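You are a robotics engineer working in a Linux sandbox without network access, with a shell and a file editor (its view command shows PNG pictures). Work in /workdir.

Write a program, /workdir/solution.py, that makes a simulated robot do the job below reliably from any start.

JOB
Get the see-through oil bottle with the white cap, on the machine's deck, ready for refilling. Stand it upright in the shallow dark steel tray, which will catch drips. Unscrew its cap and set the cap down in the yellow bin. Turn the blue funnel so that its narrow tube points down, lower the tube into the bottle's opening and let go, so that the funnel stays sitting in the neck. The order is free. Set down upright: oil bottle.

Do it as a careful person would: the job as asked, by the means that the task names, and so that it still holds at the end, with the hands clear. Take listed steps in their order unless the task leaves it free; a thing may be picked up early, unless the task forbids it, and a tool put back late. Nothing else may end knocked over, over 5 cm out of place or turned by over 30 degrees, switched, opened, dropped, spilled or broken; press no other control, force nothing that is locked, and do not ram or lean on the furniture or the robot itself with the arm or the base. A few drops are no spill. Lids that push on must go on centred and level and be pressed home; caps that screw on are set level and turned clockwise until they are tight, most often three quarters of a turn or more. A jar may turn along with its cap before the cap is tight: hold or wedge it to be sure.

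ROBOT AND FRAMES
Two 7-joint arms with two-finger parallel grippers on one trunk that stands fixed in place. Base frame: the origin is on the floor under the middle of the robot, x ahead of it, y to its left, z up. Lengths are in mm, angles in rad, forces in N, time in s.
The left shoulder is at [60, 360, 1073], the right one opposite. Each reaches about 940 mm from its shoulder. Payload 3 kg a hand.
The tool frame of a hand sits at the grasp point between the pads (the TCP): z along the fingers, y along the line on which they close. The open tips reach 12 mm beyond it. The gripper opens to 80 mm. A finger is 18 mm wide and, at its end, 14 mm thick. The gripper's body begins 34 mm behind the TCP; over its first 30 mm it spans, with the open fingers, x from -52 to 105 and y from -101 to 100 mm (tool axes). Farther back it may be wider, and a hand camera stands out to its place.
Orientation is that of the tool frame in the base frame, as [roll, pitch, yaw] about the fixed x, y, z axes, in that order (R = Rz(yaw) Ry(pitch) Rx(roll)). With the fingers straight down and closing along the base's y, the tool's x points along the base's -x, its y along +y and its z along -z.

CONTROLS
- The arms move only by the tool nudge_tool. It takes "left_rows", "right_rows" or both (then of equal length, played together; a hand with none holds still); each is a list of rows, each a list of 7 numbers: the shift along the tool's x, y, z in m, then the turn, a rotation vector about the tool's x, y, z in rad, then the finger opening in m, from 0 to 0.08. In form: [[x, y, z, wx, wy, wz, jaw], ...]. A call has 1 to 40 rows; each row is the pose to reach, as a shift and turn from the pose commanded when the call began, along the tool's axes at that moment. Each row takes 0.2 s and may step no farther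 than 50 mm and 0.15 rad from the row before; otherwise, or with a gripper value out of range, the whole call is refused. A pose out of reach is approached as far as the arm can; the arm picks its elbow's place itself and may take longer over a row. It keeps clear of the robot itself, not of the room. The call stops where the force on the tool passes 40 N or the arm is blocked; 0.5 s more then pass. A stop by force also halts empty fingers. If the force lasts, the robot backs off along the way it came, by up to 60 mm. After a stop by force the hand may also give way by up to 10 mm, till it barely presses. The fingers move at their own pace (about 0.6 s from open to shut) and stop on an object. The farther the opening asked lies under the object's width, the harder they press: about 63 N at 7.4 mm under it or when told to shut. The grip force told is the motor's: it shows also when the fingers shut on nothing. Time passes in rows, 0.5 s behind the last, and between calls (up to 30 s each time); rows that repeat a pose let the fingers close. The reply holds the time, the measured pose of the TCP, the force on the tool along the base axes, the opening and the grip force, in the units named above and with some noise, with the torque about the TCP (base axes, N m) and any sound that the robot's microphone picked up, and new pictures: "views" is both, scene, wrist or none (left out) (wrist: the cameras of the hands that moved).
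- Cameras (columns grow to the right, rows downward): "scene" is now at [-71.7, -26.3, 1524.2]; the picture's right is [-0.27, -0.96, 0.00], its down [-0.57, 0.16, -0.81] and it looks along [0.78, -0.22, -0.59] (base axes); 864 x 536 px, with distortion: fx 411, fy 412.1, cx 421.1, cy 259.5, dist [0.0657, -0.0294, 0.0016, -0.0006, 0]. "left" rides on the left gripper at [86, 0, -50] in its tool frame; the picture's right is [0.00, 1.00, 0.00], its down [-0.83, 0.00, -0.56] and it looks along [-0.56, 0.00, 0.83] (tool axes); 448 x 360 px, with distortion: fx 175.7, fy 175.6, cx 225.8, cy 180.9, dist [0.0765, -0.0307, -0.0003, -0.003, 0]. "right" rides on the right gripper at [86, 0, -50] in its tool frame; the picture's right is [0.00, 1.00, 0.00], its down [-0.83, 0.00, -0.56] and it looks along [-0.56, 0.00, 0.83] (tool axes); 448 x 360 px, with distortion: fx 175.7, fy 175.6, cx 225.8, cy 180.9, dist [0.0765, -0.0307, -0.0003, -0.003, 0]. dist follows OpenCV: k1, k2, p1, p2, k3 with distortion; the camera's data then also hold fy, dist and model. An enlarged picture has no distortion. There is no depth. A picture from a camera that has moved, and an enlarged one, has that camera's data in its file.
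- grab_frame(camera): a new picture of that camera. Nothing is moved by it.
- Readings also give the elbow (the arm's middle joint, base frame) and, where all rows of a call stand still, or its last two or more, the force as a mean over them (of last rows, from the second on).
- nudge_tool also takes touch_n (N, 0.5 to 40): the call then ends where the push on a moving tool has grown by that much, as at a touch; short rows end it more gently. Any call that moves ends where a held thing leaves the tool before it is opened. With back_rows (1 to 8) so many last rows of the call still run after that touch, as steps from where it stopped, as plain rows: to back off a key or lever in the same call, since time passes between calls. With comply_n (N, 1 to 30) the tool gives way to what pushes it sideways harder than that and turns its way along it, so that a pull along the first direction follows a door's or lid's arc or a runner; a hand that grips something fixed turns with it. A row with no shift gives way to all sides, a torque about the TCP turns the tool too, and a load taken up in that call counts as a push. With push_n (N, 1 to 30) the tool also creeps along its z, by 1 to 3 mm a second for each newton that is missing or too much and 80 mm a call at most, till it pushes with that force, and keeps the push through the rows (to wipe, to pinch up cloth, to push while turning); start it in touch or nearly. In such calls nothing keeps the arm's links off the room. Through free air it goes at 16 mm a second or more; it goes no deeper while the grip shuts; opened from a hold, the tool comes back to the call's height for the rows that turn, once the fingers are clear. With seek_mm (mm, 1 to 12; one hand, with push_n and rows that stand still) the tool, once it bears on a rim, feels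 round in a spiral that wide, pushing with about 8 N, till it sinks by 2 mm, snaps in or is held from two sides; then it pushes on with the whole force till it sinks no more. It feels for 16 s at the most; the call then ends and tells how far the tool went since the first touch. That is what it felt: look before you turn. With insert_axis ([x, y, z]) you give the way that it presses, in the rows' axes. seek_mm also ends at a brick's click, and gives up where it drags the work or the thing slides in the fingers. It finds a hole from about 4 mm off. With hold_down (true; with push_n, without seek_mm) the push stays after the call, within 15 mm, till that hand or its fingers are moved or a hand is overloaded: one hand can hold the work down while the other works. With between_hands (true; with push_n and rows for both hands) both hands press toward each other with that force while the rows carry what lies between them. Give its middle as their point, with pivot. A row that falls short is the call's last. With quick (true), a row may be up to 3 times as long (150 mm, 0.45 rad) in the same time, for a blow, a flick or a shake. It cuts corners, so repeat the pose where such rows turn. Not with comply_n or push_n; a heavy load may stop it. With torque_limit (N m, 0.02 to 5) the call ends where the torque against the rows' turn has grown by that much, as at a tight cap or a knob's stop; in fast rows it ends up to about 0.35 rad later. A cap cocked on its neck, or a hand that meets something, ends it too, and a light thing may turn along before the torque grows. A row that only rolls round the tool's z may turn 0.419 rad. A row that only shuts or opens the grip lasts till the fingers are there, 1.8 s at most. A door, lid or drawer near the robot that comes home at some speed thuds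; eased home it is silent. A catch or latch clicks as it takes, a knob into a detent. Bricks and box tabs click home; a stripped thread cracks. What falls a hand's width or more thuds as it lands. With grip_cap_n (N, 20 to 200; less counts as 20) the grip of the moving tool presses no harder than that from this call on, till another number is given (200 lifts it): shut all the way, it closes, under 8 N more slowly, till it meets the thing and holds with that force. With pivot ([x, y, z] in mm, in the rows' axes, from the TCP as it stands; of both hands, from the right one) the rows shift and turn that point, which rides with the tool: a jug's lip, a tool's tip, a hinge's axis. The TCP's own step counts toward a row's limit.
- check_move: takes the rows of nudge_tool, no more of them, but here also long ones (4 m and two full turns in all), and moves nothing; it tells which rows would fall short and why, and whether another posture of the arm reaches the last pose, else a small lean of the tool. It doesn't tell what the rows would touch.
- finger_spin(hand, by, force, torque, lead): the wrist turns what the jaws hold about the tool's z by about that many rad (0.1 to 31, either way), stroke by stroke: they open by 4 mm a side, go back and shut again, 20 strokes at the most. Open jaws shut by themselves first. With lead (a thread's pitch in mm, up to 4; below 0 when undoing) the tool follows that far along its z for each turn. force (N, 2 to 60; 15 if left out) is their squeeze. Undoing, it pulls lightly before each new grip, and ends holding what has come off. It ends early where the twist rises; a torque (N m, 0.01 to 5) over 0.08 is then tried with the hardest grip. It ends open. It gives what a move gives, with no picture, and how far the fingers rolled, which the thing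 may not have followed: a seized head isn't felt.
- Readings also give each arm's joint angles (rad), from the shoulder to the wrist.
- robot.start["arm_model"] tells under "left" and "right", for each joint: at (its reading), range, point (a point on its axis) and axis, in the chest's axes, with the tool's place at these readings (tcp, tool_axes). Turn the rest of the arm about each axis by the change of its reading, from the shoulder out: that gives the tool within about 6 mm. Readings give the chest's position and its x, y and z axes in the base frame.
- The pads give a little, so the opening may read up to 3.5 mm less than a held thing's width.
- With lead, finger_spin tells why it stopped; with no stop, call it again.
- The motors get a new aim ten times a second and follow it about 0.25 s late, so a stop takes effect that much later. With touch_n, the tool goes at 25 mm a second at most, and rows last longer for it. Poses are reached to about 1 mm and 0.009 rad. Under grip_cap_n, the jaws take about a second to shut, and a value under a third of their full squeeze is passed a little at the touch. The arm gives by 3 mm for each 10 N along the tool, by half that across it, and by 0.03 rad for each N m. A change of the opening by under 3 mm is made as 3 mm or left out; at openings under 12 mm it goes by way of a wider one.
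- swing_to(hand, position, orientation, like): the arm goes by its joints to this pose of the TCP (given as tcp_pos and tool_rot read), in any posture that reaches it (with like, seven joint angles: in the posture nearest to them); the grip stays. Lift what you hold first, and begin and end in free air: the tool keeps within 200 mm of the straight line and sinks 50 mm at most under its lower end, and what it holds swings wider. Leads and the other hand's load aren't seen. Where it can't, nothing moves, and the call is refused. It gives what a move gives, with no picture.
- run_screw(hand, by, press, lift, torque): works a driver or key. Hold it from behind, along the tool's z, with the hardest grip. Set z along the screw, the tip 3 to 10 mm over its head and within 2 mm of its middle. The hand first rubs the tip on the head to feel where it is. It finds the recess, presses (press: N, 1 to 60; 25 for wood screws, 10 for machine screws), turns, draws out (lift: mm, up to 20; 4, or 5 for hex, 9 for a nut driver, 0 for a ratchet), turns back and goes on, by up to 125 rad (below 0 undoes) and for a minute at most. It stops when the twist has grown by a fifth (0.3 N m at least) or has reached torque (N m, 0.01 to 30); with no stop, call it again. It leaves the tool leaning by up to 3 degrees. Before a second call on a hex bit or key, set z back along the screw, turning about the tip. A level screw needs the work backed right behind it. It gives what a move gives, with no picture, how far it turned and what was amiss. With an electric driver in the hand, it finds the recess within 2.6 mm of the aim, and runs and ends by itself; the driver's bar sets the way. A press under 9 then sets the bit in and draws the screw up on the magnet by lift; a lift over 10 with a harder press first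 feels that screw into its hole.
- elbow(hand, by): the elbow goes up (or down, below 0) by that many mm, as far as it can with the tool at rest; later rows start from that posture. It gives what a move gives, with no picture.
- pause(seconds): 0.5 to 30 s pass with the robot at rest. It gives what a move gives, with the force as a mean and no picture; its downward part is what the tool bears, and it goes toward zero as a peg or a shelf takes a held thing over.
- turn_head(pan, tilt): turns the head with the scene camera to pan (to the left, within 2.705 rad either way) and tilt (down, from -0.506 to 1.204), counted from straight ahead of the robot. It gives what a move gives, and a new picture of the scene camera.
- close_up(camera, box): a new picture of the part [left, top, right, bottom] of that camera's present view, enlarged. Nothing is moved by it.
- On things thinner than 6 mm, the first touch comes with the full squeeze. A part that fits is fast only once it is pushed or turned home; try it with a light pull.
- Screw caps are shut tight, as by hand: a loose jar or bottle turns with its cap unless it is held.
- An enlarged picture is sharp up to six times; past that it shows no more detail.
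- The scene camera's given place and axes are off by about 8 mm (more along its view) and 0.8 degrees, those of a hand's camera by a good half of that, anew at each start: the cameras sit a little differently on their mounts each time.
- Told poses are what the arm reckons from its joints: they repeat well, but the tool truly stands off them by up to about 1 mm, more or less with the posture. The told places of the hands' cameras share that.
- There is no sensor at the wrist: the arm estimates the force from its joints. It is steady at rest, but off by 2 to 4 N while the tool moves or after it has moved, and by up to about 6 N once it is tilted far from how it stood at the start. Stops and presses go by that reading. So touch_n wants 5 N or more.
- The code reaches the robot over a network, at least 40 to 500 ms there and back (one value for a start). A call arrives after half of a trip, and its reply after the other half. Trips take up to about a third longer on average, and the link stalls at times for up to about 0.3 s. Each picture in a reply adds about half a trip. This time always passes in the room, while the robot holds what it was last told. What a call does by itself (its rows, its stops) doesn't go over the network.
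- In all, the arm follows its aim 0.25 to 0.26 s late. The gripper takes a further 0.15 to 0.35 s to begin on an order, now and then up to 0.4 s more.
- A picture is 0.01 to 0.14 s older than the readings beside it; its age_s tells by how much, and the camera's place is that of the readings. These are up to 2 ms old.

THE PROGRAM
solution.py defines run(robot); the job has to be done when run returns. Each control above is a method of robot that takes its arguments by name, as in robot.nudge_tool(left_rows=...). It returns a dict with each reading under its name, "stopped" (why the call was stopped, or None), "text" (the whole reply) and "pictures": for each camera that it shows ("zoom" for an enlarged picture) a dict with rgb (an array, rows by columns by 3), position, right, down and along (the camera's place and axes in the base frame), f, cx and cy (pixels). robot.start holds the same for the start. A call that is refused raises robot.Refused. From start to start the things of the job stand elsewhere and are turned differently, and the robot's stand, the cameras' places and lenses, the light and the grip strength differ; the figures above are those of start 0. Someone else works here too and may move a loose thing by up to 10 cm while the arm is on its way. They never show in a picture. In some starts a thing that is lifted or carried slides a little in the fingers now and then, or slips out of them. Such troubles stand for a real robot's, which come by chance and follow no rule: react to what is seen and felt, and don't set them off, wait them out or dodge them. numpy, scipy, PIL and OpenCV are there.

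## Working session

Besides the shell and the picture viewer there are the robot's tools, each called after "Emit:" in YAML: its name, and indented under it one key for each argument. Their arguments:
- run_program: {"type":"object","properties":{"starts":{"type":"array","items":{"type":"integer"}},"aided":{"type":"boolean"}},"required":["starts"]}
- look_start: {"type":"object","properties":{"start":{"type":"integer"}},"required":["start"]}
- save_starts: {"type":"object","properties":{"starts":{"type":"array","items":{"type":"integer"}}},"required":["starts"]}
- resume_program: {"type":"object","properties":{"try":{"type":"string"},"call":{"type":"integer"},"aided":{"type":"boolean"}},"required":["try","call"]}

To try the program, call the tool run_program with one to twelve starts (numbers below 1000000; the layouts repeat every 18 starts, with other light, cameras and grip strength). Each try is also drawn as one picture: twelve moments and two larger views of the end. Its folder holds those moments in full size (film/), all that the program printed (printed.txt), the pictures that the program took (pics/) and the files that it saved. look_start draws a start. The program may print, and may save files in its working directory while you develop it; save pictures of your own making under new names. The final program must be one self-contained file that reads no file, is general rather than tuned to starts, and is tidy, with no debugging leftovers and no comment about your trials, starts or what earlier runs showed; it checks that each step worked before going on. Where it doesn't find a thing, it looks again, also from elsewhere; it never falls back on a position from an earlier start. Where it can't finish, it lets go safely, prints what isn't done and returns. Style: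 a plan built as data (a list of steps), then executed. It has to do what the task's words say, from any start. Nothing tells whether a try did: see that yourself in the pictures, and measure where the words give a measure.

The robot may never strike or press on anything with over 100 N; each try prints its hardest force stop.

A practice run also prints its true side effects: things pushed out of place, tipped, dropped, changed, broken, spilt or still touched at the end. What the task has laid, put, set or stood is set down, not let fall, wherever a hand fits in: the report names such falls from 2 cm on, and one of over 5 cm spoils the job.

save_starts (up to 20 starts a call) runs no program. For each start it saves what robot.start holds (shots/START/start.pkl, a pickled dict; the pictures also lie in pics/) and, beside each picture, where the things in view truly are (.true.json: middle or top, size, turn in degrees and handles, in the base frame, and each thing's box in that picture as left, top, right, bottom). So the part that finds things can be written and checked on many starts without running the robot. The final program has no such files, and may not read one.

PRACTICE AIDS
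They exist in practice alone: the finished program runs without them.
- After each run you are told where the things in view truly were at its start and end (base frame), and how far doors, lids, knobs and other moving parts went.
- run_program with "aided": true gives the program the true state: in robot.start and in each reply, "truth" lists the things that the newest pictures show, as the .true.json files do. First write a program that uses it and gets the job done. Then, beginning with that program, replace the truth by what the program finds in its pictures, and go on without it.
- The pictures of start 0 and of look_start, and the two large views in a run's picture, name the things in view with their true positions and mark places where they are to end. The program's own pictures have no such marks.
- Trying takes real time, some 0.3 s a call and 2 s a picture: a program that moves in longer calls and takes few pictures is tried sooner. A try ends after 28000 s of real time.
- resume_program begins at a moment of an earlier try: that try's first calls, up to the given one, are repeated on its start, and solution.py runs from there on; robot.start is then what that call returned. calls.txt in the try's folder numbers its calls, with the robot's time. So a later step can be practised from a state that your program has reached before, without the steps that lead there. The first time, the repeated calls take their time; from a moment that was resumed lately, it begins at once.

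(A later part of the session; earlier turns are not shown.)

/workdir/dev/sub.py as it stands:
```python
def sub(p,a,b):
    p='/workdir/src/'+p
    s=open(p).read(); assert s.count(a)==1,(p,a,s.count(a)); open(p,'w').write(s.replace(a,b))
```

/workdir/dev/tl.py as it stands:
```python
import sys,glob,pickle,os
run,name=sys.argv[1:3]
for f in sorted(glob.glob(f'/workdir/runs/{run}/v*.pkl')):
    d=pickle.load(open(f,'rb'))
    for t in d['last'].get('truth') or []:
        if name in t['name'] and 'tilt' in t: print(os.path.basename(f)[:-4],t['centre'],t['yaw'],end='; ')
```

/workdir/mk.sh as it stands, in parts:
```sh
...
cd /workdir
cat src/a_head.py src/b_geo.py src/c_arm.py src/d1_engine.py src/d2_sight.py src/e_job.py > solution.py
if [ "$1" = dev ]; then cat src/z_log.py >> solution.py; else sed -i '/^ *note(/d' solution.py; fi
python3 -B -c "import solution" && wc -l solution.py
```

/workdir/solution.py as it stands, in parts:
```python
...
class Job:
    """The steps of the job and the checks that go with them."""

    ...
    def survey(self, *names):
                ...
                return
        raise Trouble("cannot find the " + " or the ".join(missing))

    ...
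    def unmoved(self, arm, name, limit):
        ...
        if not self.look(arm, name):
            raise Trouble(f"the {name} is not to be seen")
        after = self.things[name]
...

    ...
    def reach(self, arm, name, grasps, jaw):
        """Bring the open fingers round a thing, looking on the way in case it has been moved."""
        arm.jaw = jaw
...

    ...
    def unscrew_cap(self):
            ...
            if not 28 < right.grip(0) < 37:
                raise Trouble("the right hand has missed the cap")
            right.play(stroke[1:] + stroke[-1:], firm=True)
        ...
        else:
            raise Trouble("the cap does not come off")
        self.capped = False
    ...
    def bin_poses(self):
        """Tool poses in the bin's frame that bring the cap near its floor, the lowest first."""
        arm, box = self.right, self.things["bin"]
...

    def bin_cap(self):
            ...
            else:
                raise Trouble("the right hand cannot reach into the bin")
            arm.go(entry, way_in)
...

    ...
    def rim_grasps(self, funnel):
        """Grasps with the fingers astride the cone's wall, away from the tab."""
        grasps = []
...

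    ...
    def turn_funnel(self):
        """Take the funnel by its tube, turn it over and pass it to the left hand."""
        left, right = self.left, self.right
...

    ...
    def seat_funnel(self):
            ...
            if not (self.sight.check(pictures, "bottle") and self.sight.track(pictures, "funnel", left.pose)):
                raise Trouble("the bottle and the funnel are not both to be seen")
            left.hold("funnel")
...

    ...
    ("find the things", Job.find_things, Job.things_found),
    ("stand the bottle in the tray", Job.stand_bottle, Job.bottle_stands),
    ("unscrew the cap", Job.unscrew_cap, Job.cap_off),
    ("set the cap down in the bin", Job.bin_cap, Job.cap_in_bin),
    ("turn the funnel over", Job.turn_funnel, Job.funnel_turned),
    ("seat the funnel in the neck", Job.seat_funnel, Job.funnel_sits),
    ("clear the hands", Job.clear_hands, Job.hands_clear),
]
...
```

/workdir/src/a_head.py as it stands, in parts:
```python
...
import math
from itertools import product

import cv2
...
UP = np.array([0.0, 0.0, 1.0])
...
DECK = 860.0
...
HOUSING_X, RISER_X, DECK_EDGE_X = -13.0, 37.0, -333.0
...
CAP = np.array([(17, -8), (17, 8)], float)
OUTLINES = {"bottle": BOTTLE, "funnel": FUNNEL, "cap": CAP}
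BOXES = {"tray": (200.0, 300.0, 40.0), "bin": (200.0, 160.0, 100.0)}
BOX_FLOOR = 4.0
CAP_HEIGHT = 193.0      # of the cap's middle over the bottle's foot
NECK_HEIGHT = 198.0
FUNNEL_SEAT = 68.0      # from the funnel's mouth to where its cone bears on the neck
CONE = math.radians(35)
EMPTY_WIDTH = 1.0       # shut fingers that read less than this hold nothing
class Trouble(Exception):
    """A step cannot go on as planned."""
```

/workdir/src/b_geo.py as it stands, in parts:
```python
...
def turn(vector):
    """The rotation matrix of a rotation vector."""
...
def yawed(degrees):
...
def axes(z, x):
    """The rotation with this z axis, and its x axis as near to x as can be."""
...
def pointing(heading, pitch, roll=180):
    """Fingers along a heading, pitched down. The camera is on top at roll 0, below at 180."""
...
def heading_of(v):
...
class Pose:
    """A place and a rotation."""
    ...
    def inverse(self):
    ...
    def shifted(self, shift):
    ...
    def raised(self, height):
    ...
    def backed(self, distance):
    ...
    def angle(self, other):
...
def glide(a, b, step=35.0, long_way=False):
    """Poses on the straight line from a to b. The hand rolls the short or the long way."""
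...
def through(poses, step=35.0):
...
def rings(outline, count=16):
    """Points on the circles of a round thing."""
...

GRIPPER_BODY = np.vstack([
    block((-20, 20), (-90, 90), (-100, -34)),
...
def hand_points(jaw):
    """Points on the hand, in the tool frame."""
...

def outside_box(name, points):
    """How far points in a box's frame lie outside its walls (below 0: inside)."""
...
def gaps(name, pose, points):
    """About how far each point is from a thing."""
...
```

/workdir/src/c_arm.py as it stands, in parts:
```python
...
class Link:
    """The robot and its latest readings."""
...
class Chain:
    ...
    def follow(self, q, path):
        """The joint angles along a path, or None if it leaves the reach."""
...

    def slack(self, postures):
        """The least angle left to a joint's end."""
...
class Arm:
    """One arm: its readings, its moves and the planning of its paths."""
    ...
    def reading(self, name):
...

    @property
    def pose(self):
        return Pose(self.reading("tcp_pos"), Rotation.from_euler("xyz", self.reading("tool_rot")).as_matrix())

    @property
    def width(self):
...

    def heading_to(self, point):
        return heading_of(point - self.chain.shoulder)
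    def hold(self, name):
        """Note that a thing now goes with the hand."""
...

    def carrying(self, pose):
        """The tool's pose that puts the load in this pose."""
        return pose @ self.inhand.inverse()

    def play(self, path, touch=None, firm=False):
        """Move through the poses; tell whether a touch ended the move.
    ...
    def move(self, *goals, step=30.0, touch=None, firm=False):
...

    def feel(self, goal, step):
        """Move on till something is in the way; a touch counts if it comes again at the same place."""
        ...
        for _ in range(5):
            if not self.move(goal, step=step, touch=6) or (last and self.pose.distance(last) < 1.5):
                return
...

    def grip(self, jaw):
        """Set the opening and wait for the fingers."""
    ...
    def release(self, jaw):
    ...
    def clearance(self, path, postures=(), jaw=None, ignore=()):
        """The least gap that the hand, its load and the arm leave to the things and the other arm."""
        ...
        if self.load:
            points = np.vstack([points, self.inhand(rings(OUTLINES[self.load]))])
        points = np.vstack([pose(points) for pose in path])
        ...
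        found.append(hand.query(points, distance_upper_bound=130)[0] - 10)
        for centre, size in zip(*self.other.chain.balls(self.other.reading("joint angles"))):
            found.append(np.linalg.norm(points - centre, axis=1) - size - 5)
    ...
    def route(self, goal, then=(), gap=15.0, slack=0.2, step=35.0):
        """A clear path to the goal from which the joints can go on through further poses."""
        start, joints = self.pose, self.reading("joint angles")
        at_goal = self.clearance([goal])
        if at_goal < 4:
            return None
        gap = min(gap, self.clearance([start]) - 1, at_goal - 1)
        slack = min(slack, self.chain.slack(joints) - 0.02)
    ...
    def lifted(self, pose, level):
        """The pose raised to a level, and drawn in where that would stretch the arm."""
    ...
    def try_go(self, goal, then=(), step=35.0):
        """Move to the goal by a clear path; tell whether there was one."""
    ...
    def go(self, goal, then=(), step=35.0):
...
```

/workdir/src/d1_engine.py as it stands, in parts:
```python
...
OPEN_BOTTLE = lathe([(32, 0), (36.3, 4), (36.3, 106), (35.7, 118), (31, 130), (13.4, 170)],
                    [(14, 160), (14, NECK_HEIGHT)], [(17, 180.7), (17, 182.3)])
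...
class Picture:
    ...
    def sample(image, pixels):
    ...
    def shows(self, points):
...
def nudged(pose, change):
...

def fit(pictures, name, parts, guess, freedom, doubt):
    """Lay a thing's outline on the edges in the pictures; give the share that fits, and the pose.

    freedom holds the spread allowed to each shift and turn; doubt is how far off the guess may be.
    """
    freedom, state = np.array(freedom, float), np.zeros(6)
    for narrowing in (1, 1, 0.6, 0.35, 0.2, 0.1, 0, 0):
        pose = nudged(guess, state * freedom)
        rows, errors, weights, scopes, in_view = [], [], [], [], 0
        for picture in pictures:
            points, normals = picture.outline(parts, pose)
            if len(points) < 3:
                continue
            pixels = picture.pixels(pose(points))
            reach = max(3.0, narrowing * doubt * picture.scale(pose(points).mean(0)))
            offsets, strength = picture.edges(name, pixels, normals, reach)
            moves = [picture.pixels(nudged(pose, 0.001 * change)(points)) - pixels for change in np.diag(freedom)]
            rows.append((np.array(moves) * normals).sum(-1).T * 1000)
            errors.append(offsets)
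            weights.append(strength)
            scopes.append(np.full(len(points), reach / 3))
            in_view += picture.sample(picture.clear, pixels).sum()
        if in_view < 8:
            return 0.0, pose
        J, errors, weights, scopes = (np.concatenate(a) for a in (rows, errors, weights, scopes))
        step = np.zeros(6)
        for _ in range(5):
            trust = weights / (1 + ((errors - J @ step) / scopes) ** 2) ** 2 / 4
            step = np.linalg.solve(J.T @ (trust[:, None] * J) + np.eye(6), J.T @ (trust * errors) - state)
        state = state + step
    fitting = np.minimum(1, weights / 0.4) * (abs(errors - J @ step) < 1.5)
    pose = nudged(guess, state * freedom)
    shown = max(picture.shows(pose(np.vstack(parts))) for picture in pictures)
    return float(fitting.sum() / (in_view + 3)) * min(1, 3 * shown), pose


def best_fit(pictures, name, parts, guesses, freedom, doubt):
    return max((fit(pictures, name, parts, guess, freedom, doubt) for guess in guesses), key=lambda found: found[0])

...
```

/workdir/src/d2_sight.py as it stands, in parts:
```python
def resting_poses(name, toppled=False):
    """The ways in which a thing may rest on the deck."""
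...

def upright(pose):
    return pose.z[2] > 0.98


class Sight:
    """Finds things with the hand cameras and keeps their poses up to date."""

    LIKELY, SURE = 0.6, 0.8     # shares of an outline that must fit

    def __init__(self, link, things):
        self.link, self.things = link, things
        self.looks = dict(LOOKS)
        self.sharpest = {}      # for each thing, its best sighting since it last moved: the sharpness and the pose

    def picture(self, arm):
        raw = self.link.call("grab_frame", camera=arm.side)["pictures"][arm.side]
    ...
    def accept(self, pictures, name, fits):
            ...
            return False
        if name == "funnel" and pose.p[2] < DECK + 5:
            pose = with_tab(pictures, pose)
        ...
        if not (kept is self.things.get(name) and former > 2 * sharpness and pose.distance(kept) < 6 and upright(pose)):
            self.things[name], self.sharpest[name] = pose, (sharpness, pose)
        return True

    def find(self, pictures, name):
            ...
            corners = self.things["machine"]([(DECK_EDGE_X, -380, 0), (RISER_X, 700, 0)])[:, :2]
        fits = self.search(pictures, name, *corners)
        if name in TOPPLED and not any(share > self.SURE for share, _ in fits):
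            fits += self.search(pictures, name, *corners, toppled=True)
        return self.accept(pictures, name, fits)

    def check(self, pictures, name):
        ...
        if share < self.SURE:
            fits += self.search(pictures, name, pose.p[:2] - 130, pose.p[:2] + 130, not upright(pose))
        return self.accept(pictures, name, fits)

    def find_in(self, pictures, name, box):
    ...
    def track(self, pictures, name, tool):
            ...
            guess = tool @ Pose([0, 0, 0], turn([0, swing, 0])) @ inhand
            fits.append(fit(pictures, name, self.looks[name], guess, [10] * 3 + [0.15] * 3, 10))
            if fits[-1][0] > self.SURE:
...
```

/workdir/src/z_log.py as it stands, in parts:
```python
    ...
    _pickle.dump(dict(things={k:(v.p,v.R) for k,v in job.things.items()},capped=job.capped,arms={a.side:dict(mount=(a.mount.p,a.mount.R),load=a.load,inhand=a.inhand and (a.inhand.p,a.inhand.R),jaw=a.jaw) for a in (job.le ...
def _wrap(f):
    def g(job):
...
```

View /tmp/a.png

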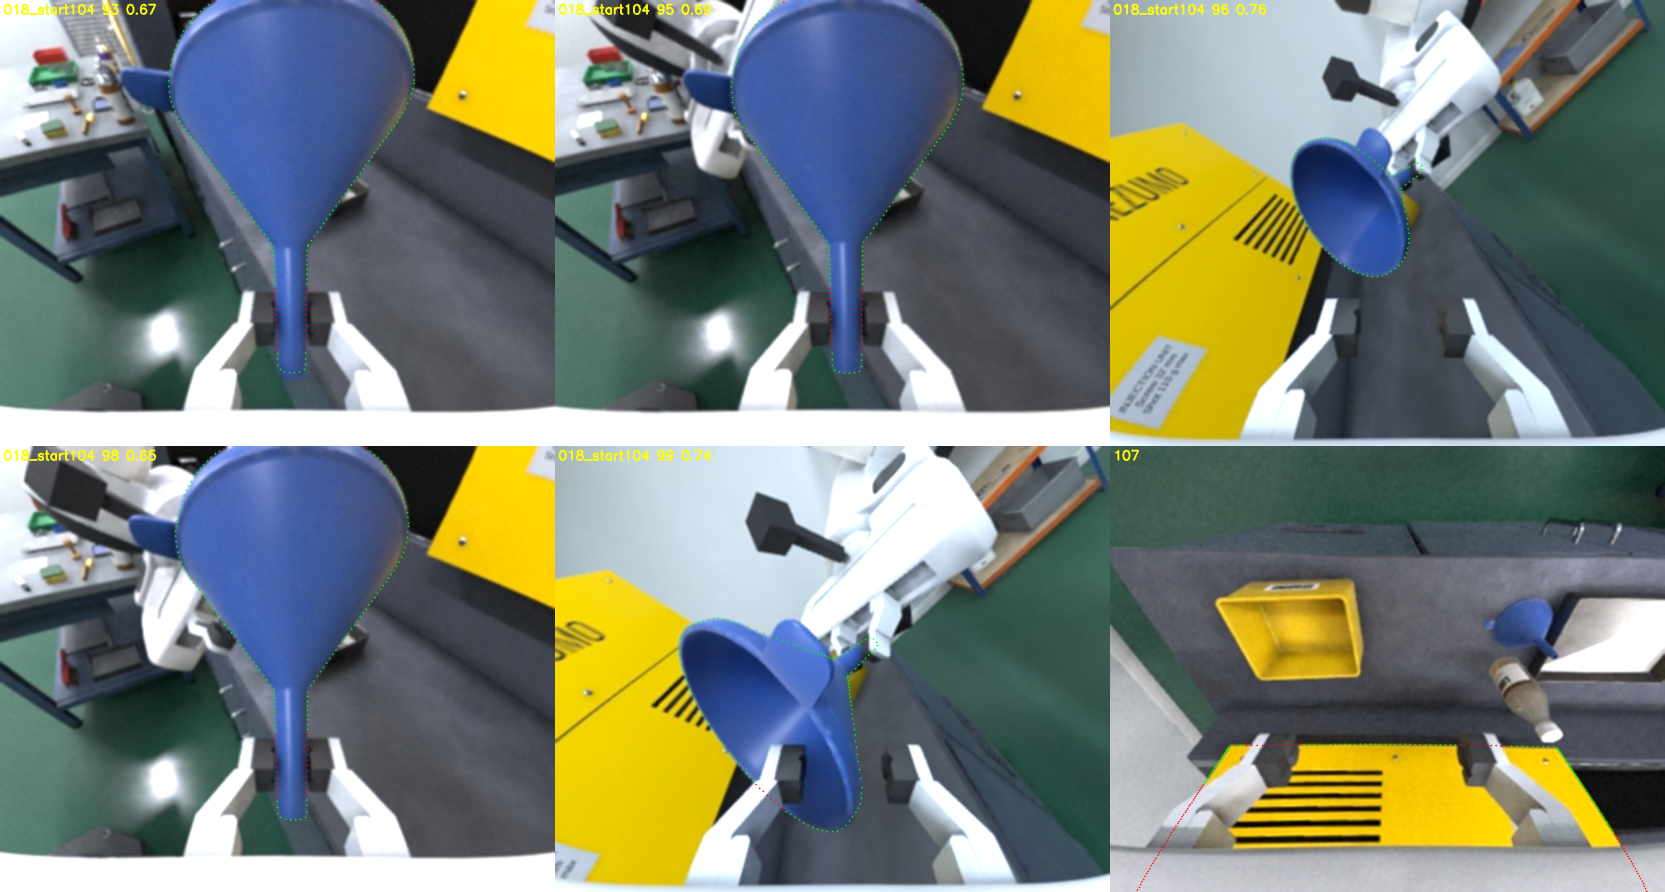

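```bash
cd /workdir && python3 dev/tl.py 018_start107 funnel | cut -c1-1200; echo; grep -B3 -A3 "\* funnel" runs/018_start107/log.txt | sed -n 8,22p | cut -c1-150; cp -r src src_v2; cat > src/e_job.py <<'EOF'
# ---------------------------------------------------------------- grasps
# Each generator yields grasps, the handiest first, with the poses that the hand must reach from there.

def handiest(arm, grasps, count):
    handy = Pose([0, 0, 0], pointing(arm.heading_to(grasps[0].p), 45))
    return sorted(grasps, key=lambda grasp: handy.angle(grasp) + max(0.0, grasp.z[2]))[:count]


def across(thing, height, spin, pitch, roll=180):
    """A grasp across the axis of a round thing."""
    return thing @ Pose([0, 0, height], pointing(spin, pitch, roll)).backed(2)


def axis_grasps(arm, thing, height):
    pitches = (45, 30) if upright(thing) else (45, 30, 15, 0, -15)
    angles = product(range(0, 360, 15), pitches, (180,) if upright(thing) else (180, 0))
    return handiest(arm, [across(thing, height, *angle) for angle in angles], 20 if upright(thing) else 120)


def top_grasps(arm, bottle):
    for grasp in axis_grasps(arm, bottle, TOP_GRIP):
        onward = [arm.lifted(grasp, 1130)]
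        if not upright(bottle):
            onward.append(standing_tool(arm, grasp.inverse() @ bottle, bottle.p * [0.9, 0.9, 0] + (DECK + 55) * UP))
        yield grasp, onward


def body_grasps(arm, bottle):
    for heading in (-70, -60, -80, -50, -90):
        yield Pose(bottle([0, 0, 92]), pointing(heading, 3, 0)).backed(8), []


def cap_grasps(arm, cap):
    headings = range(0, 360, 15) if upright(cap) else heading_of(cap.z) + np.arange(0, 360, 90)
    middle = cap.p + 8 * upright(cap) * UP
    grasps = [Pose(middle, pointing(*angle)) for angle in product(headings, (90, 75, 65, 50, 40), (180, 0))]
    for grasp in handiest(arm, grasps, 150):
        yield grasp, [arm.lifted(grasp, 1000)]


def tube_grasps(arm, funnel):
    for grasp in axis_grasps(arm, funnel, 100 if upright(funnel) else 90):
        yield grasp, [arm.lifted(grasp, 1100)]


def rim_grasps(arm, funnel):
    """Grasps with the fingers astride the cone's wall, away from the tab."""
    grasps = []
    for around, flip in product(range(60, 301, 15), (-1, 1)):
        out = funnel.R @ yawed(around)[:, 0]
        inward = funnel.z * math.cos(CONE) - out * math.sin(CONE)
        grasps.append(Pose(funnel.p + 56 * out + 12 * inward, axes(inward, flip * np.cross(funnel.z, out))))
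    for grasp in sorted(grasps, key=lambda pose: pose.z @ [-0.3, 0.8, 0.5])[:20]:
        seated = seated_tool(grasp.inverse() @ funnel, arm.things["bottle"])
        yield grasp, [seated.raised(90), seated]


def standing_tool(arm, inhand, spot):
    """The tool's pose with the bottle that it holds standing at a spot."""
    return Pose(spot, yawed(arm.heading_to(spot) - heading_of(inhand.R[2]))) @ inhand.inverse()


def seated_tool(inhand, bottle):
    """The left tool's pose with the funnel that it holds sitting in the bottle's neck."""
    funnel = in_neck(bottle)
    return Pose(funnel.p, yawed(-45 - heading_of(funnel.R @ inhand.R[2])) @ funnel.R) @ inhand.inverse()


def standoff(grasp):
    return grasp.backed(75).raised(20 * max(0.0, -grasp.z[2]))


# A way to take a thing: the grasps, the opening on the way in, and the widths that show a good hold.
Grip = namedtuple("Grip", "thing grasps jaw widths")
BOTTLE_BY_TOP = Grip("bottle", top_grasps, 56, (24, 37))
BOTTLE_BY_BODY = Grip("bottle", body_grasps, 80, (64, 76))
LOOSE_CAP = Grip("cap", cap_grasps, 52, (10, 37))
FUNNEL_BY_TUBE = Grip("funnel", tube_grasps, 44, (10, 21))
FUNNEL_BY_RIM = Grip("funnel", rim_grasps, 36, (EMPTY_WIDTH, 8))


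# ---------------------------------------------------------------- the job

# Where the hands go to look over the deck: the side, the tool's place, its heading and its pitch.
VIEWS = [("right", (690, -400, 1250), 0, 86), ("right", (690, -130, 1250), 0, 86), ("left", (690, 170, 1250), 0, 86),
         ("right", (800, -480, 1180), -20, 90), ("right", (790, -230, 1180), 20, 90), ("left", (790, 60, 1200), -20, 90),
         ("right", (620, -330, 1180), 0, 70), ("left", (620, 300, 1180), -30, 70)]

# Strokes that turn the cap, for near and far bottles: the pitch, and the first and last heading from straight ahead.
STROKES = [(45, -18, 36), (45, -21, 27), (38, -15, 21), (30, -9, 15), (20, -6, 18)]


class Job:
    """The steps of the job and the checks that go with them."""

    def __init__(self, robot):
        self.link = Link(robot)
        self.things = {}
        self.left, self.right = (Arm(self.link, side, self.things) for side in ("left", "right"))
        self.left.other, self.right.other = self.right, self.left
        self.arms = self.right, self.left
        self.sight = Sight(self.link, self.things)
        self.uncalibrated = list(self.arms)
        self.tight = self.capped = True
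        self.in_vain = []       # tool poses that were tried without success

    def holder(self, name):
        return next((arm for arm in self.arms if arm.load == name), None)

    def rests(self, name):
        return self.sight.knows(name) and not self.holder(name)

    def inside(self, name, box, margin):
        return self.rests(name) and outside_box(box, self.things[box].inverse()(self.things[name].p)) < -margin

    def untried(self, pose):
        return all(pose.distance(other) > 20 or pose.angle(other) > 0.2 for other in self.in_vain)

    def park(self, arm):
        """Take a hand out of the way; a load stays over the deck."""
        side = -400 * arm.chain.inward
        if arm.load:
            arm.try_go(Pose([self.things["machine"].p[0] - 250, side, 1230], arm.pose.R))
        else:
            arm.go(Pose([560, side, 1250], pointing(0, 80)))

    # ------------------------------------------------------------ looking

    def view(self, *arms):
        return [self.sight.picture(arm) for arm in arms]

    def survey(self, *names):
        """Find those of the things that are not known, from more and more places."""
        missing, pictures = [name for name in names if not self.sight.knows(name)], []
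        for count, (side, place, heading, pitch) in enumerate(VIEWS, 1):
            arm = getattr(self, side)
            if missing and arm.load in (None, "cap") and arm.try_go(Pose(place, pointing(heading, pitch))):
                pictures += self.view(arm)
                if "machine" in missing and self.sight.find(pictures[-1:], "machine"):
                    missing.remove("machine")
                if count >= 3 and "machine" not in missing:
                    missing = [name for name in missing if not self.sight.find(pictures[-3:], name)]
        if missing:
            raise Trouble("cannot find the " + " or the ".join(missing))

    def look(self, arm, name):
        """Bring a thing's pose up to date with a hand's camera; tell how far it was off."""
        before, holder = self.things[name], self.holder(name)
        if holder:
            seen = self.sight.track(self.view(*{arm, holder}), name, holder.pose)
            holder.hold(name)
        else:
            seen = self.sight.check(self.view(arm), name)
        if not seen:
            raise Trouble(f"the {name} is not to be seen")
        after = self.things[name]
        return before.distance(after) + 150 * abs(np.cross(before.x, after.x)[2]) * (name in BOXES)

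    def watch(self, arm, point, views):
        """Aim a hand's camera at a point, from the first distance, slope, heading and roll that it can."""
        for distance, slope, heading, roll in views:
            camera = Pose(point, pointing(heading, slope, roll) @ yawed(90)).backed(distance)
            path = arm.route(camera @ arm.mount.inverse())
            if path:
                arm.play(path)
                return True
        return False

    def calibrate(self):
        """Hold the fingers in front of the plain housing, to learn how the cameras sit."""
        self.park(self.left)
        self.survey("machine")
        places = {self.right: [(0, 0), (100, 0), (200, -15)], self.left: [(300, -30), (270, -25), (330, -35)]}
        for arm in list(self.uncalibrated):
            for aside, heading in places[arm]:
                R, camera = pointing(heading, 45), self.things["machine"]([-320, aside, 310])
                tool = Pose(np.minimum(camera, [670, np.inf, np.inf]) - R @ arm.mount.p, R)
                if arm.try_go(tool) and self.sight.calibrate(arm):
                    self.uncalibrated.remove(arm)
                    break
            self.park(arm)
        self.sight.doubted.add("machine")

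    def calibrated(self):
        return not self.uncalibrated

    # ------------------------------------------------------------ taking and leaving

    def choose(self, arm, grip):
        """The first grasp that the hand can get to and go on from, roomy ones before tight ones."""
        options = [option for option in grip.grasps(arm, self.things[grip.thing]) if self.untried(option[0])]
        ways_in = [through([standoff(grasp), grasp.backed(40), grasp], 15) for grasp, _ in options]
        rooms = [arm.clearance(way_in, jaw=grip.jaw, ignore=[grip.thing]) for way_in in ways_in]
        for least, slack in ((8, 0.3), (1, 0.1)):
            for (grasp, onward), room in zip(options, rooms):
                if room > least and arm.route(standoff(grasp), [grasp, *onward], gap=least + 5, slack=slack):
                    return grasp, onward
        return None

    def reach(self, arm, grip):
        """Bring the open fingers round a thing, looking on the way in case it has been moved."""
        def as_seen(grasp):
            self.look(arm, grip.thing)
            grasps = [pose for pose, _ in grip.grasps(arm, self.things[grip.thing])]
            return min(grasps, key=lambda pose: grasp.distance(pose) + 200 * grasp.angle(pose))

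        arm.jaw = grip.jaw
        for _ in range(4):
            choice = self.choose(arm, grip)
            if not choice:
                raise Trouble(f"the {arm.side} hand has no room to grip the {grip.thing}")
            planned, onward = choice
            self.in_vain.append(planned)
            arm.go(standoff(planned), [planned, *onward])
            grasp = as_seen(planned)
            if grasp.distance(planned) < 15 and grasp.angle(planned) < 0.2:
                arm.move(grasp.backed(40), step=12, touch=12)
                arm.feel(grasp, step=5, touch=9)
                if arm.pose.distance(as_seen(grasp)) < 6:
                    return
                arm.move(grasp.backed(40), standoff(grasp), step=10)
        raise Trouble(f"the {arm.side} hand cannot get to the {grip.thing}")

    def take(self, arm, grip):
        self.reach(arm, grip)
        if not grip.widths[0] < arm.grip(0) < grip.widths[1]:
            raise Trouble(f"the {arm.side} hand has missed the {grip.thing}")
        self.in_vain.pop()

    def lift(self, arm, grip):
        self.take(arm, grip)
        arm.hold(grip.thing)
        arm.lift()

    def pick_up(self, grip):
        """Get a thing into the right hand. If only the left can reach it, that one brings it nearer."""
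        if self.right.load != grip.thing:
            if not self.choose(self.right, grip):
                self.park(self.right)
                self.lift(self.left, grip)
                self.put_down(self.left)
                self.park(self.left)
            self.lift(self.right, grip)

    def put_down(self, arm):
        """Set a hand's load down on a free part of the deck, in a way in which it can rest."""
        name, outline = arm.load, arm.inhand(rings(OUTLINES[arm.load]))
        others = [(other, pose) for other, pose in self.things.items() if other not in ("machine", name)]
        spots = np.array(list(product(self.things["machine"].p[0] - [250, 190], range(-450, 51, 50), [DECK])))
        room = np.min([gaps(other, pose, spots).clip(max=120) for other, pose in others], axis=0)
        taken = sum(outside_box(box, pose.inverse()(spots)) < 0 for box, pose in others if box in BOXES)
        turns = list(product((0, -30, 30, -60, 60), (45, 30, 60, 75, 90, 15, 0), (180, 0, 135, 225, 90, 270)))
        for spot in spots[np.argsort(0.1 * abs(spots[:, 1] + 100) - room + 200 * taken)[:5]]:
            for aside, pitch, roll in turns:
                R = pointing(arm.heading_to(spot) + aside, pitch, roll)
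                tilt = math.degrees(math.acos(np.clip(R[2] @ arm.inhand.z, -1, 1)))
                points = outline @ R.T
                goal = Pose(spot - [*points.mean(0)[:2], points[:, 2].min()], R)
                if (any(low <= tilt <= high for low, high in RESTING_TILTS[name])
                        and arm.clearance([goal.raised(3)], jaw=arm.width + 14) > 2
                        and arm.try_go(goal.raised(50), [goal])):
                    arm.set_down(goal, 12)
                    arm.release(arm.width + 14)
                    arm.move(standoff(arm.pose), step=10)
                    self.sight.doubted.add(name)
                    return self.survey(name)
        raise Trouble(f"there is no place to put the {name} down")

    # ------------------------------------------------------------ the bottle

    def work_spot(self):
        """Where in the tray both hands can work on the bottle, clear of the funnel."""
        tray = self.things["tray"]
        spots = tray(list(product(np.linspace(-45, 45, 7), np.linspace(-95, 95, 13), [BOX_FLOOR])))
        reach = np.linalg.norm((spots - self.right.chain.shoulder)[:, :2], axis=1)
        crowd = gaps("funnel", self.things["funnel"], spots) if "funnel" in self.things else np.inf
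        cost = np.linalg.norm(spots - tray.p, axis=1) + 5 * np.maximum(0, reach - 840) + 2 * np.maximum(0, 90 - crowd)
        return spots[cost.argmin()]

    def stand_bottle(self):
        arm = self.right
        self.park(self.left)
        self.pick_up(BOTTLE_BY_TOP)
        for _ in range(4):
            goal = standing_tool(arm, arm.inhand, self.work_spot())
            arm.go(goal.raised(55), [goal], step=25)
            self.look(arm, "bottle")
            if self.look(self.left, "tray") < 12 and self.things["bottle"].z[2] > 0.995:
                break
        goal = standing_tool(arm, arm.inhand, self.work_spot())
        arm.move(goal.raised(55), step=15)
        arm.set_down(goal, 8)
        arm.release(46)
        self.look(arm, "bottle")
        arm.move(arm.pose.backed(40), step=10)

    def bottle_stands(self):
        """Whether it stands in the tray and, while the cap is tight, where both hands can work on it."""
        return (self.inside("bottle", "tray", 30) and upright(self.things["bottle"])
                and not (self.tight and np.linalg.norm(self.things["bottle"].p - self.work_spot()) > 45))

    def cap_stroke(self):
        """Poses that swing the right hand anticlockwise round the cap, as far as it can."""
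        arm, bottle = self.right, Pose(self.things["bottle"].p)
        for pitch, first, last in STROKES:
            headings = arm.heading_to(bottle.p) + np.arange(first, last + 1, 6)
            stroke = [across(bottle, TOP_GRIP, heading, pitch) for heading in headings]
            if (arm.clearance(stroke, jaw=46, ignore=["bottle"]) > -4
                    and arm.chain.follow(arm.joints, through([arm.pose, *stroke, stroke[-1].raised(22)]))):
                return stroke
        raise Trouble("the right hand has no room to turn the cap")

    def unscrew_cap(self):
        """The left hand holds the bottle. After each stroke the right one tries whether the cap lifts."""
        left, right = self.left, self.right
        if right.pose.distance(self.things["bottle"].raised(TOP_GRIP)) > 50 or right.pose.z[2] > -0.4:
            self.reach(right, BOTTLE_BY_TOP)
            right.move(right.pose.backed(40), step=10)
        self.take(left, BOTTLE_BY_BODY)
        self.look(right, "bottle")
        stroke = self.cap_stroke()
        right.jaw = 46
        right.move(stroke[0].backed(40), stroke[0], step=10)
        for _ in range(120 // (len(stroke) - 1)):
            if not 28 < right.grip(0) < 37:
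                raise Trouble("the right hand has missed the cap")
            self.tight = False
            right.play(stroke[1:] + stroke[-1:], firm=True)
            apart = right.pose.p[2] - left.pose.p[2]
            right.play([stroke[-1].raised(7)] * 3, firm=True)
            if right.pose.p[2] - left.pose.p[2] - apart > 4.5:
                break
            right.play(stroke[-1:], firm=True)
            right.grip(46)
            right.move(*stroke[::-1])
        else:
            raise Trouble("the cap does not come off")
        self.capped = False
        self.sight.looks["bottle"] = OPEN_BOTTLE
        self.things["cap"] = self.things["bottle"].raised(CAP_HEIGHT + 9)
        right.hold("cap")
        right.move(stroke[-1].raised(22), step=5, firm=True)
        right.move(right.lifted(right.pose, 1130))
        left.grip(80)
        left.move(standoff(left.pose), step=10)
        self.look(left, "bottle")
        self.park(left)

    def cap_off(self):
        return not self.capped

    # ------------------------------------------------------------ the cap

    def bin_poses(self):
        """Tool poses in the bin's frame that bring the cap near its floor, the lowest first."""
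        arm, box = self.right, self.things["bin"]
        points = np.vstack([hand_points(40), hand_points(50)[len(GRIPPER_BODY):], arm.inhand(rings(CAP))])
        places = np.array(list(product(range(-72, 73, 6), range(-54, 55, 6), [0])), np.float32)
        face = self.things["machine"].p[0] + HOUSING_X
        ahead, found = arm.heading_to(box.p), []
        for aside, lean, dip in product(range(-105, 106, 15), range(-20, 51, 10), range(-30, 31, 10)):
            R = pointing(ahead + aside, 90 - lean) @ turn([math.radians(dip), 0, 0])
            near = places[arm.chain.spans(box(places + [0, 0, 130]), R)
                          & (box(places)[:, 0] + (points @ R[0]).max() < face - 10)]
            if len(near):
                R = box.R.T @ R
                local = (points @ R.T).astype(np.float32)
                local = local[local[:, 2] < 90]
                over_wall = abs(outside_box("bin", near[:, None] + local) + 3) < 8
                heights = (np.where(over_wall, BOXES["bin"][2] + 3, BOX_FLOOR + 3) - local[:, 2]).max(1)
                best = (heights + 0.01 * np.linalg.norm(near, axis=1)).argmin()
                pose = Pose(near[best] + heights[best] * UP, R)
                found.append((pose(arm.inhand.p)[2] + 0.02 * abs(aside), pose))
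        return [pose for _, pose in sorted(found, key=lambda entry: entry[0])]

    def go_over_bin(self):
        """Take the cap over the bin; give the poses, in the bin's frame, just above it and down in it."""
        arm, box = self.right, self.things["bin"]
        for low in self.bin_poses()[:80]:
            high = low.raised(115 - low(hand_points(40))[:, 2].min())
            way_in = [box @ high, box @ low]
            entry = arm.lifted(way_in[0], way_in[0].p[2] + 30)
            if self.untried(way_in[1]) and arm.clearance(way_in, ignore=["bin"]) > 6 and arm.route(entry, way_in, slack=0.1):
                self.in_vain.append(way_in[1])
                arm.go(entry, way_in)
                return high, low
        raise Trouble("the right hand cannot reach into the bin")

    def look_in_bin(self):
        """Tell whether the cap is to be seen from above the bin."""
        rolls = (180, 150, 210, 120, 240, 90, 270, 60, 300)
        for distance in (140, 200):
            views = product([distance], (90, 80, 70), (0, -45, 45), rolls)
            if self.watch(self.right, self.things["bin"].raised(100).p, views):
                pictures = self.view(self.right)
                if self.sight.check(pictures, "bin") and self.sight.find_in(pictures, "cap", "bin"):
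                    return True
        return False

    def bin_cap(self):
        arm = self.right
        if not self.sight.knows("cap") and self.look_in_bin():
            return
        self.survey("cap")
        self.pick_up(LOOSE_CAP)
        for _ in range(4):
            high, low = self.go_over_bin()
            box = self.things["bin"]
            if self.look(arm, "bin") < 8 and abs(heading_of(box.R.T @ self.things["bin"].x)) < 90:
                break
        else:
            raise Trouble("the bin is not where it seemed to be")
        entry, high, low = arm.pose, self.things["bin"] @ high, self.things["bin"] @ low
        arm.move(high)
        arm.set_down(low, 15, beyond=0)
        arm.release(arm.width + 14)
        arm.move(high, entry, step=15)
        self.sight.doubted.add("cap")
        self.look_in_bin()

    def cap_in_bin(self):
        return self.inside("cap", "bin", 10)

    # ------------------------------------------------------------ the funnel

    def offers(self):
        """Poses of the right hand that turn the funnel's mouth up and toward the left hand."""
        x = min(self.things["machine"].p[0] - 200, 780)
        wanted = Pose([0, 0, 0], pointing(60, 15, 0))
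        for mouth, heading in (((x, -130, 1150), -120), ((x - 50, -150, 1200), -135), ((x - 50, -60, 1230), -120),
                               ((x, -200, 1130), -105)):
            tools = [Pose(mouth, pointing(heading, 30, spin)) @ self.right.inhand.inverse() for spin in range(0, 360, 15)]
            yield from sorted(tools, key=wanted.angle)[:14]

    def turn_funnel(self):
        """Take the funnel by its tube, turn it over and pass it to the left hand."""
        left, right = self.left, self.right
        if not right.load and not upright(self.things["funnel"]) and self.choose(left, FUNNEL_BY_RIM):
            return self.lift(left, FUNNEL_BY_RIM)
        self.pick_up(FUNNEL_BY_TUBE)
        offer = next((pose for pose in self.offers() if self.untried(pose) and right.try_go(pose)), None)
        if not offer:
            raise Trouble("the right hand cannot turn the funnel")
        self.in_vain.append(offer)
        self.look(right, "funnel")
        self.take(left, FUNNEL_BY_RIM)
        self.in_vain.clear()
        left.hold("funnel")
        right.release(44)
        right.move(right.pose.backed(70))

    def funnel_turned(self):
        return self.left.load == "funnel" or self.funnel_sits()

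    def seat_funnel(self):
        """Line the tube up with the neck under both cameras, lower it by feel and let go."""
        left, right = self.left, self.right
        self.look(left, "funnel")
        seated = seated_tool(left.inhand, self.things["bottle"])
        if left.clearance([seated.raised(90)]) < 15:
            self.park(right)
        left.go(seated.raised(90), [seated])
        neck = self.things["bottle"].raised(NECK_HEIGHT).p
        self.watch(right, neck, product((260, 330), (30, 40), (60, 75, 45, 30), (0, 180)))
        for _ in range(5):
            pictures = self.view(left, right)
            if not (self.sight.check(pictures, "bottle") and self.sight.track(pictures, "funnel", left.pose)):
                raise Trouble("the bottle and the funnel are not both to be seen")
            left.hold("funnel")
            seated = seated_tool(left.inhand, self.things["bottle"])
            if left.pose.distance(seated.raised(75)) < 2.5 and left.pose.angle(seated) < 0.03:
                break
            left.move(seated.raised(75), step=15)
        left.set_down(seated, 10)
        pads = left.pose
        left.release(24)
        left.move(pads.backed(70), step=10)
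        if not self.sight.track(self.view(left, right), "funnel", pads):
            self.sight.doubted.add("funnel")

    def funnel_sits(self):
        if not (self.rests("funnel") and "bottle" in self.things):
            return False
        funnel, neck = self.things["funnel"], self.things["bottle"].raised(NECK_HEIGHT)
        return funnel.z[2] < -0.9 and np.linalg.norm(funnel([0, 0, FUNNEL_SEAT]) - neck.p) < 12

    # ------------------------------------------------------------ hands off

    def free_hands(self, keep=()):
        for arm in self.arms:
            if arm.load and arm.load not in keep:
                self.put_down(arm)

    def step_back(self):
        """Draw the hands back. Those that carry nothing open first."""
        for arm in self.arms:
            if not arm.load:
                arm.grip(min(80, max(24, arm.width + 14)))
                if arm.clearance([arm.pose]) < 25:
                    arm.move(arm.pose.backed(40), standoff(arm.pose), step=10)
        for arm in self.arms:
            self.park(arm)

    def hands_clear(self):
        return all(not arm.load and arm.clearance([arm.pose]) > 100 for arm in self.arms)


# ---------------------------------------------------------------- the plan

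# A step's aim, what to do, the check that it is done, the things to be known, those that may be in hand,
# and the check that has to hold before.
Step = namedtuple("Step", "aim do done needs holds after", defaults=((), (), None))
PLAN = [
    Step("calibrate the hand cameras", Job.calibrate, Job.calibrated),
    Step("stand the bottle in the tray", Job.stand_bottle, Job.bottle_stands,
         ("machine", "tray", "bin", "bottle", "funnel"), ("bottle",)),
    Step("unscrew the cap", Job.unscrew_cap, Job.cap_off, ("bottle",), (), Job.bottle_stands),
    Step("set the cap down in the bin", Job.bin_cap, Job.cap_in_bin, ("bin",), ("cap",), Job.cap_off),
    Step("turn the funnel over", Job.turn_funnel, Job.funnel_turned, ("bottle", "funnel"), ("funnel",), Job.cap_off),
    Step("seat the funnel in the neck", Job.seat_funnel, Job.funnel_sits, ("bottle",), ("funnel",), Job.funnel_turned),
    Step("clear the hands", Job.step_back, Job.hands_clear),
]
ATTEMPTS = 5


def attempt(job, step):
    """Try a step once; after trouble, draw back so that the next try starts afresh."""
    try:
        note("== " + step.aim)
        job.survey(*step.needs)
        if not step.done(job):
            job.free_hands(keep=step.holds)
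            step.do(job)
    except Trouble as trouble:
        print(f"While trying to {step.aim}: {trouble}.")
        note("TROUBLE", trouble)
        with suppress(Trouble):
            job.step_back()


def run(robot):
    """Work on the first step that is due and not done, till none is left or its attempts are used up."""
    job, attempts = Job(robot), Counter()
    while True:
        due = [step for step in PLAN if attempts[step] < ATTEMPTS and not step.done(job)
               and (step.after is None or step.after(job))]
        if not due:
            break
        attempts[due[0]] += 1
        attempt(job, due[0])
    undone = [step.aim for step in PLAN if not step.done(job)]
    print("Not done: " + "; ".join(undone) + "." if undone else "Done.")
EOF
python3 - <<'EOF'
exec(open('dev/sub.py').read())
p='a_head.py'
sub(p,"from itertools import product\n","from collections import Counter, namedtuple\nfrom contextlib import suppress\nfrom itertools import product\n")
sub(p,"NECK_HEIGHT = 198.0\n","TOP_GRIP = 198.0        # where the fingers take the cap on the bottle\nNECK_HEIGHT = 198.0\n")
sub(p,"BOXES = {","RESTING_TILTS = {\"bottle\": [(0, 8)], \"funnel\": [(0, 12), (100, 126)], \"cap\": [(0, 180)]}\nBOXES = {")
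p='b_geo.py'
sub(p,"""GRIPPER_BODY = np""","""def skin(name):
    \"\"\"Points all over a round thing.\"\"\"
    radius, height = OUTLINES[name].T
    levels = np.union1d(height, np.arange(height[0], height[-1], 18))
    return rings(zip(np.interp(levels, height, radius), levels))


GRIPPER_BODY = np""")
sub(p,"""def outside_box(""","""def upright(pose):
    return pose.z[2] > 0.98


def in_neck(bottle):
    \"\"\"The pose of the funnel when it sits in the bottle's neck.\"\"\"
    return Pose(bottle.raised(NECK_HEIGHT + FUNNEL_SEAT).p, np.diag([1, -1, -1]))


def outside_box(""")
p='c_arm.py'
sub(p,"self.inhand(rings(OUTLINES[self.load]))","self.inhand(skin(self.load))")
sub(p,"""    def slack(self, postures):""","""    def spans(self, places, R):
        \"\"\"Whether the arm is long enough to put the tool, so turned, at these places.\"\"\"
        wrist = places - 207 * R[:, 2] - self.shoulder
        along = wrist @ R[:, 2]
        return np.hypot(along, np.sqrt((wrist ** 2).sum(-1) - along ** 2) - 88) < 715

    def slack(self, postures):""")
sub(p,"""    def heading_to(self""","""    @property
    def joints(self):
        return self.reading("joint angles")

    def heading_to(self""")
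sub(p,"self.other.reading(\"joint angles\")","self.other.joints")
sub(p,"self.pose, self.reading(\"joint angles\")","self.pose, self.joints")
sub(p,"""    def carrying(self, pose):
        \"\"\"The tool's pose that puts the load in this pose.\"\"\"
        return pose @ self.inhand.inverse()

""","")
sub(p,"def feel(self, goal, step):","def feel(self, goal, step, touch):")
sub(p,"step=step, touch=6)","step=step, touch=touch)")
sub(p,"""    def grip(self, jaw):""","""    def set_down(self, goal, limit, beyond=8):
        \"\"\"Lower the load till it rests. If that is not within the limit of the goal, rise again.\"\"\"
        above = self.pose
        try:
            self.feel(goal.raised(-beyond), step=4, touch=6)
            if self.pose.distance(goal) > limit:
                raise Trouble(f"the {self.load} has caught on something")
        except Trouble:
            self.move(above, step=8)
            raise

    def lift(self):
        \"\"\"Take the load straight off its support, then on up the roomiest way.\"\"\"
        self.move(self.pose.raised(10), step=5)
        sideways = [np.zeros(3), *rings([(30, 0), (60, 0)], 8)]
        ways = [glide(self.pose, self.pose.raised(45).shifted(shift), 10) for shift in sideways]
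        ways = [way for way in ways if self.chain.follow(self.joints, way)]
        if ways:
            self.play(max(ways, key=lambda way: np.mean([min(12, self.clearance([pose])) for pose in way]) - 0.1 * len(way)))

    def grip(self, jaw):""")
sub(p,"""        at_goal = self.clearance([goal])
        if at_goal < 4:
            return None
""","""        at_goal = self.clearance([goal])
        if at_goal < 4 or not all(self.chain.spans(pose.p, pose.R) for pose in (goal, *then)):
            return None
""")
p='d1_engine.py'
s=open('src/d1_engine.py').read()
a=s.index("def fit("); b=s.index("def best_fit")
s=s[:a]+'''def fit(pictures, name, parts, guess, freedom, doubt):
    """Lay a thing's outline on the edges in the pictures; give the share that fits, and the pose.

    freedom holds the spread allowed to each shift and turn; doubt is how far off the guess may be.
    Besides the pose, each picture may slide by a pixel or so, for the error in its camera's aim.
    """
    freedom, state = np.array(freedom, float), np.zeros(6 + 2 * len(pictures))
    for narrowing in (1, 1, 0.6, 0.35, 0.2, 0.1, 0, 0):
        pose = nudged(guess, state[:6] * freedom)
        columns, in_view = [], 0
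        for k, picture in enumerate(pictures):
            points, normals = picture.outline(parts, pose)
            if len(points) < 3:
                continue
            slide = slice(6 + 2 * k, 8 + 2 * k)
            pixels, scale = picture.pixels(pose(points)), picture.scale(pose(points).mean(0))
            reach = max(3.0, 2 * scale, narrowing * doubt * scale)
            offsets, strength = picture.edges(name, pixels + state[slide], normals, reach)
            moves = [picture.pixels(nudged(pose, 0.001 * change)(points)) - pixels for change in np.diag(freedom)]
            J = np.zeros((len(points), len(state)))
            J[:, :6], J[:, slide] = (np.array(moves) * normals).sum(-1).T * 1000, normals
            columns.append((J, offsets, strength, np.full(len(points), reach)))
            in_view += picture.sample(picture.clear, pixels).sum()
        if in_view < 8:
            return 0.0, pose
        J, errors, weights, reaches = map(np.concatenate, zip(*columns))
        step = np.zeros(len(state))
        for _ in range(5):
            trust = weights / (1 + (3 * (errors - J @ step) / reaches) ** 2) ** 2 / 4
            step = np.linalg.solve(J.T @ (trust[:, None] * J) + np.eye(len(state)), J.T @ (trust * errors) - state)
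        state = state + step
    fitting = np.minimum(1, weights / 0.4) * (abs(errors - J @ step) < reaches / 2)
    pose = nudged(guess, state[:6] * freedom)
    shown = max(picture.shows(pose(np.vstack(parts))) for picture in pictures)
    return float(fitting.sum() / (in_view + 3)) * min(1, 3 * shown), pose


'''+s[b:]
open('src/d1_engine.py','w').write(s)
p='d2_sight.py'
sub(p,"""def upright(pose):
    return pose.z[2] > 0.98


""","")
sub(p,"""    def picture(self, arm):""","""    def knows(self, name):
        return name in self.things and name not in self.doubted

    def picture(self, arm):""")
sub(p,"        self.sharpest = {}","        self.doubted = set()    # things that may not be where they were last\n        self.sharpest = {}")
sub(p,"pose.p[2] < DECK + 5:","pose.p[2] < DECK + 70:")
sub(p,"""            self.things[name], self.sharpest[name] = pose, (sharpness, pose)
""","""            self.things[name], self.sharpest[name] = pose, (sharpness, pose)
        self.doubted.discard(name)
""")
sub(p,"""        fits = self.search(pictures, name, *corners)
""","""        fits = self.search(pictures, name, *corners)
        if name == "funnel" and "bottle" in self.things:
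            fits.append(fit(pictures, name, self.looks[name], in_neck(self.things["bottle"]), LOOSE, 10))
""")
sub(p,"guess, [10] * 3 + [0.15] * 3, 10))","guess, LOOSE, 10))")
sub(p,"def resting_poses","LOOSE = [10] * 3 + [0.15] * 3    # the freedom of a thing that does not rest on the deck\n\n\ndef resting_poses")
sub(p,"""pose.p[:2] + 130, not upright(pose))
""","""pose.p[:2] + 130, not upright(pose))
        self.doubted.add(name)
""")
sub('e_job.py',"arm.inhand(rings(OUTLINES[arm.load]))","arm.inhand(skin(arm.load))")
s=open('src/z_log.py').read()
a=s.index("def _wrap")
s=s[:a]+'''_attempt=attempt
def attempt(job,step):
    _dump(job); t=_time.process_time(); _attempt(job,step); note('cpu',round(_time.process_time()-t,1))
_sb=Job.step_back
def _sb2(job):
    _dump(job); _sb(job)
Job.step_back=_sb2
'''
open('src/z_log.py','w').write(s)
EOF
./mk.sh dev
```

```text
v003_right [810.0, -120.0, 922.0] -90.0; v006_right_zoom [810.0, -120.0, 922.0] -90.0; v011_left_zoom [810.0, -120.0, 922.0] -90.0; v015_right [810.0, -120.0, 922.0] -90.0; v017_right [810.0, -120.0, 922.0] -90.0; v019_left [810.0, -120.0, 922.0] -90.0; v022_right [810.0, -120.0, 922.0] -90.0; v024_right [810.0, -120.0, 922.0] -90.0; v028_left [810.0, -120.0, 922.0] -90.0; v030_left [810.0, -120.0, 922.0] -90.0; v031_right [810.0, -120.0, 922.0] -90.0; v037_right [810.0, -120.0, 922.0] -90.0; v040_left [810.0, -120.0, 922.0] -90.0; v042_left [810.0, -120.0, 922.0] -90.0; v044_right [810.0, -120.0, 922.0] -90.0; v083_left [810.0, -120.0, 922.0] -90.0; v086_right [810.0, -120.0, 922.0] -90.0; v093_right [810.0, -120.0, 922.0] -90.0; v095_right [810.0, -120.0, 922.0] -90.0; v097_right [753.0, -163.0, 922.0] -92.0; v100_right [753.0, -163.0, 922.0] -92.0; v102_right [753.0, -163.0, 922.0] -92.0; v106_right [694.0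, -192.0, 1102.0] 160.0; v108_right [694.0, -192.0, 1102.0] 159.0; v109_left [694.0, -192.0, 1102.0] 159.0; v111_right [694.0, -192.0, 1102.0] 159.0; v112_left [694.0, -192.0, 1102.0] 159.0; v116_left [697.0, -193.0, 1103.0] 160.0; v120_left [786.0, 38.0, 1157.0] -162.0; v121_r

--
94 r t233.0 n16 [758.2 -128.1 1028.6] F[-0.1 -0.9 -2.8] w56.2/0.2 q[0.06 0.42 0.22 1.93 -0.56 0.02 0.45]
   95 see funnel x1 ok q1.00/0.00 n1 [ 808.4 -111.4  859.9] tilt 0.0 yaw -90 err [-1.6 -1.4  0.4] dtilt 0.0
96 r t237.8 n15 [808.6 -112.5 959.5] F[0.5 -0.1 -1.5] w56.2/0.1 q[0.18 0.68 0.09 1.7 -0.57 -0.02 0.48]
      * funnel [753.0, -163.0, 922.0] -92.0 0
   97 see funnel x1 ok q0.82/0.34 n6 [ 752.2 -153.8  859.5] tilt 0.0 yaw 0 err [9.2 9.2 0. ] dtilt 0.0 BAD
98 r t241.7 n10 [758.0 -127.6 1027.2] F[0.7 -0.8 -2.3] w56.2/0.0 q[0.07 0.43 0.19 1.93 -0.61 0.02 0.51]
99 r t243.2 n3 [701.4 -169.2 1026.6] F[1.6 0.5 -1.3] w56.2/0.1 q[0.08 0.26 0.12 2.17 -0.65 -0.08 0.55]
--
   102 see funnel x1 ok q0.98/0.00 n1 [ 751.8 -154.2  859.7] tilt 0.0 yaw -93 err [-1.7 -1.2  0.2] dtilt 0.0
103 r t250.5 n4 [752.0 -154.6 959.8] F[-0.1 -0.9 -1.5] w16.4/68.1 q[0.27 0.51 -0.09 1.97 -0.64 -0.16 0.6]
104 r t252.6 n7 [752.4 -154.7 1014.7] F[0.5 0.9 -1.8] w16.4/68.3 q[0.09 0.41 0.13 1.98 -0.62 -0.04 0.52]
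      * funnel [753.0, -163.0, 978.0] -93.0 0
105 r t258.3 n24 [685.3 -223.8 1079.9] F[-1.1 -1.4 -5.1] w16.4/68.1 q[-1.28 1.15 1.58 2.26 0.28 0.1 1.6]
      * funnel [694.0, -192.0, 1102.0] 160.0 120
1408 solution.py
```

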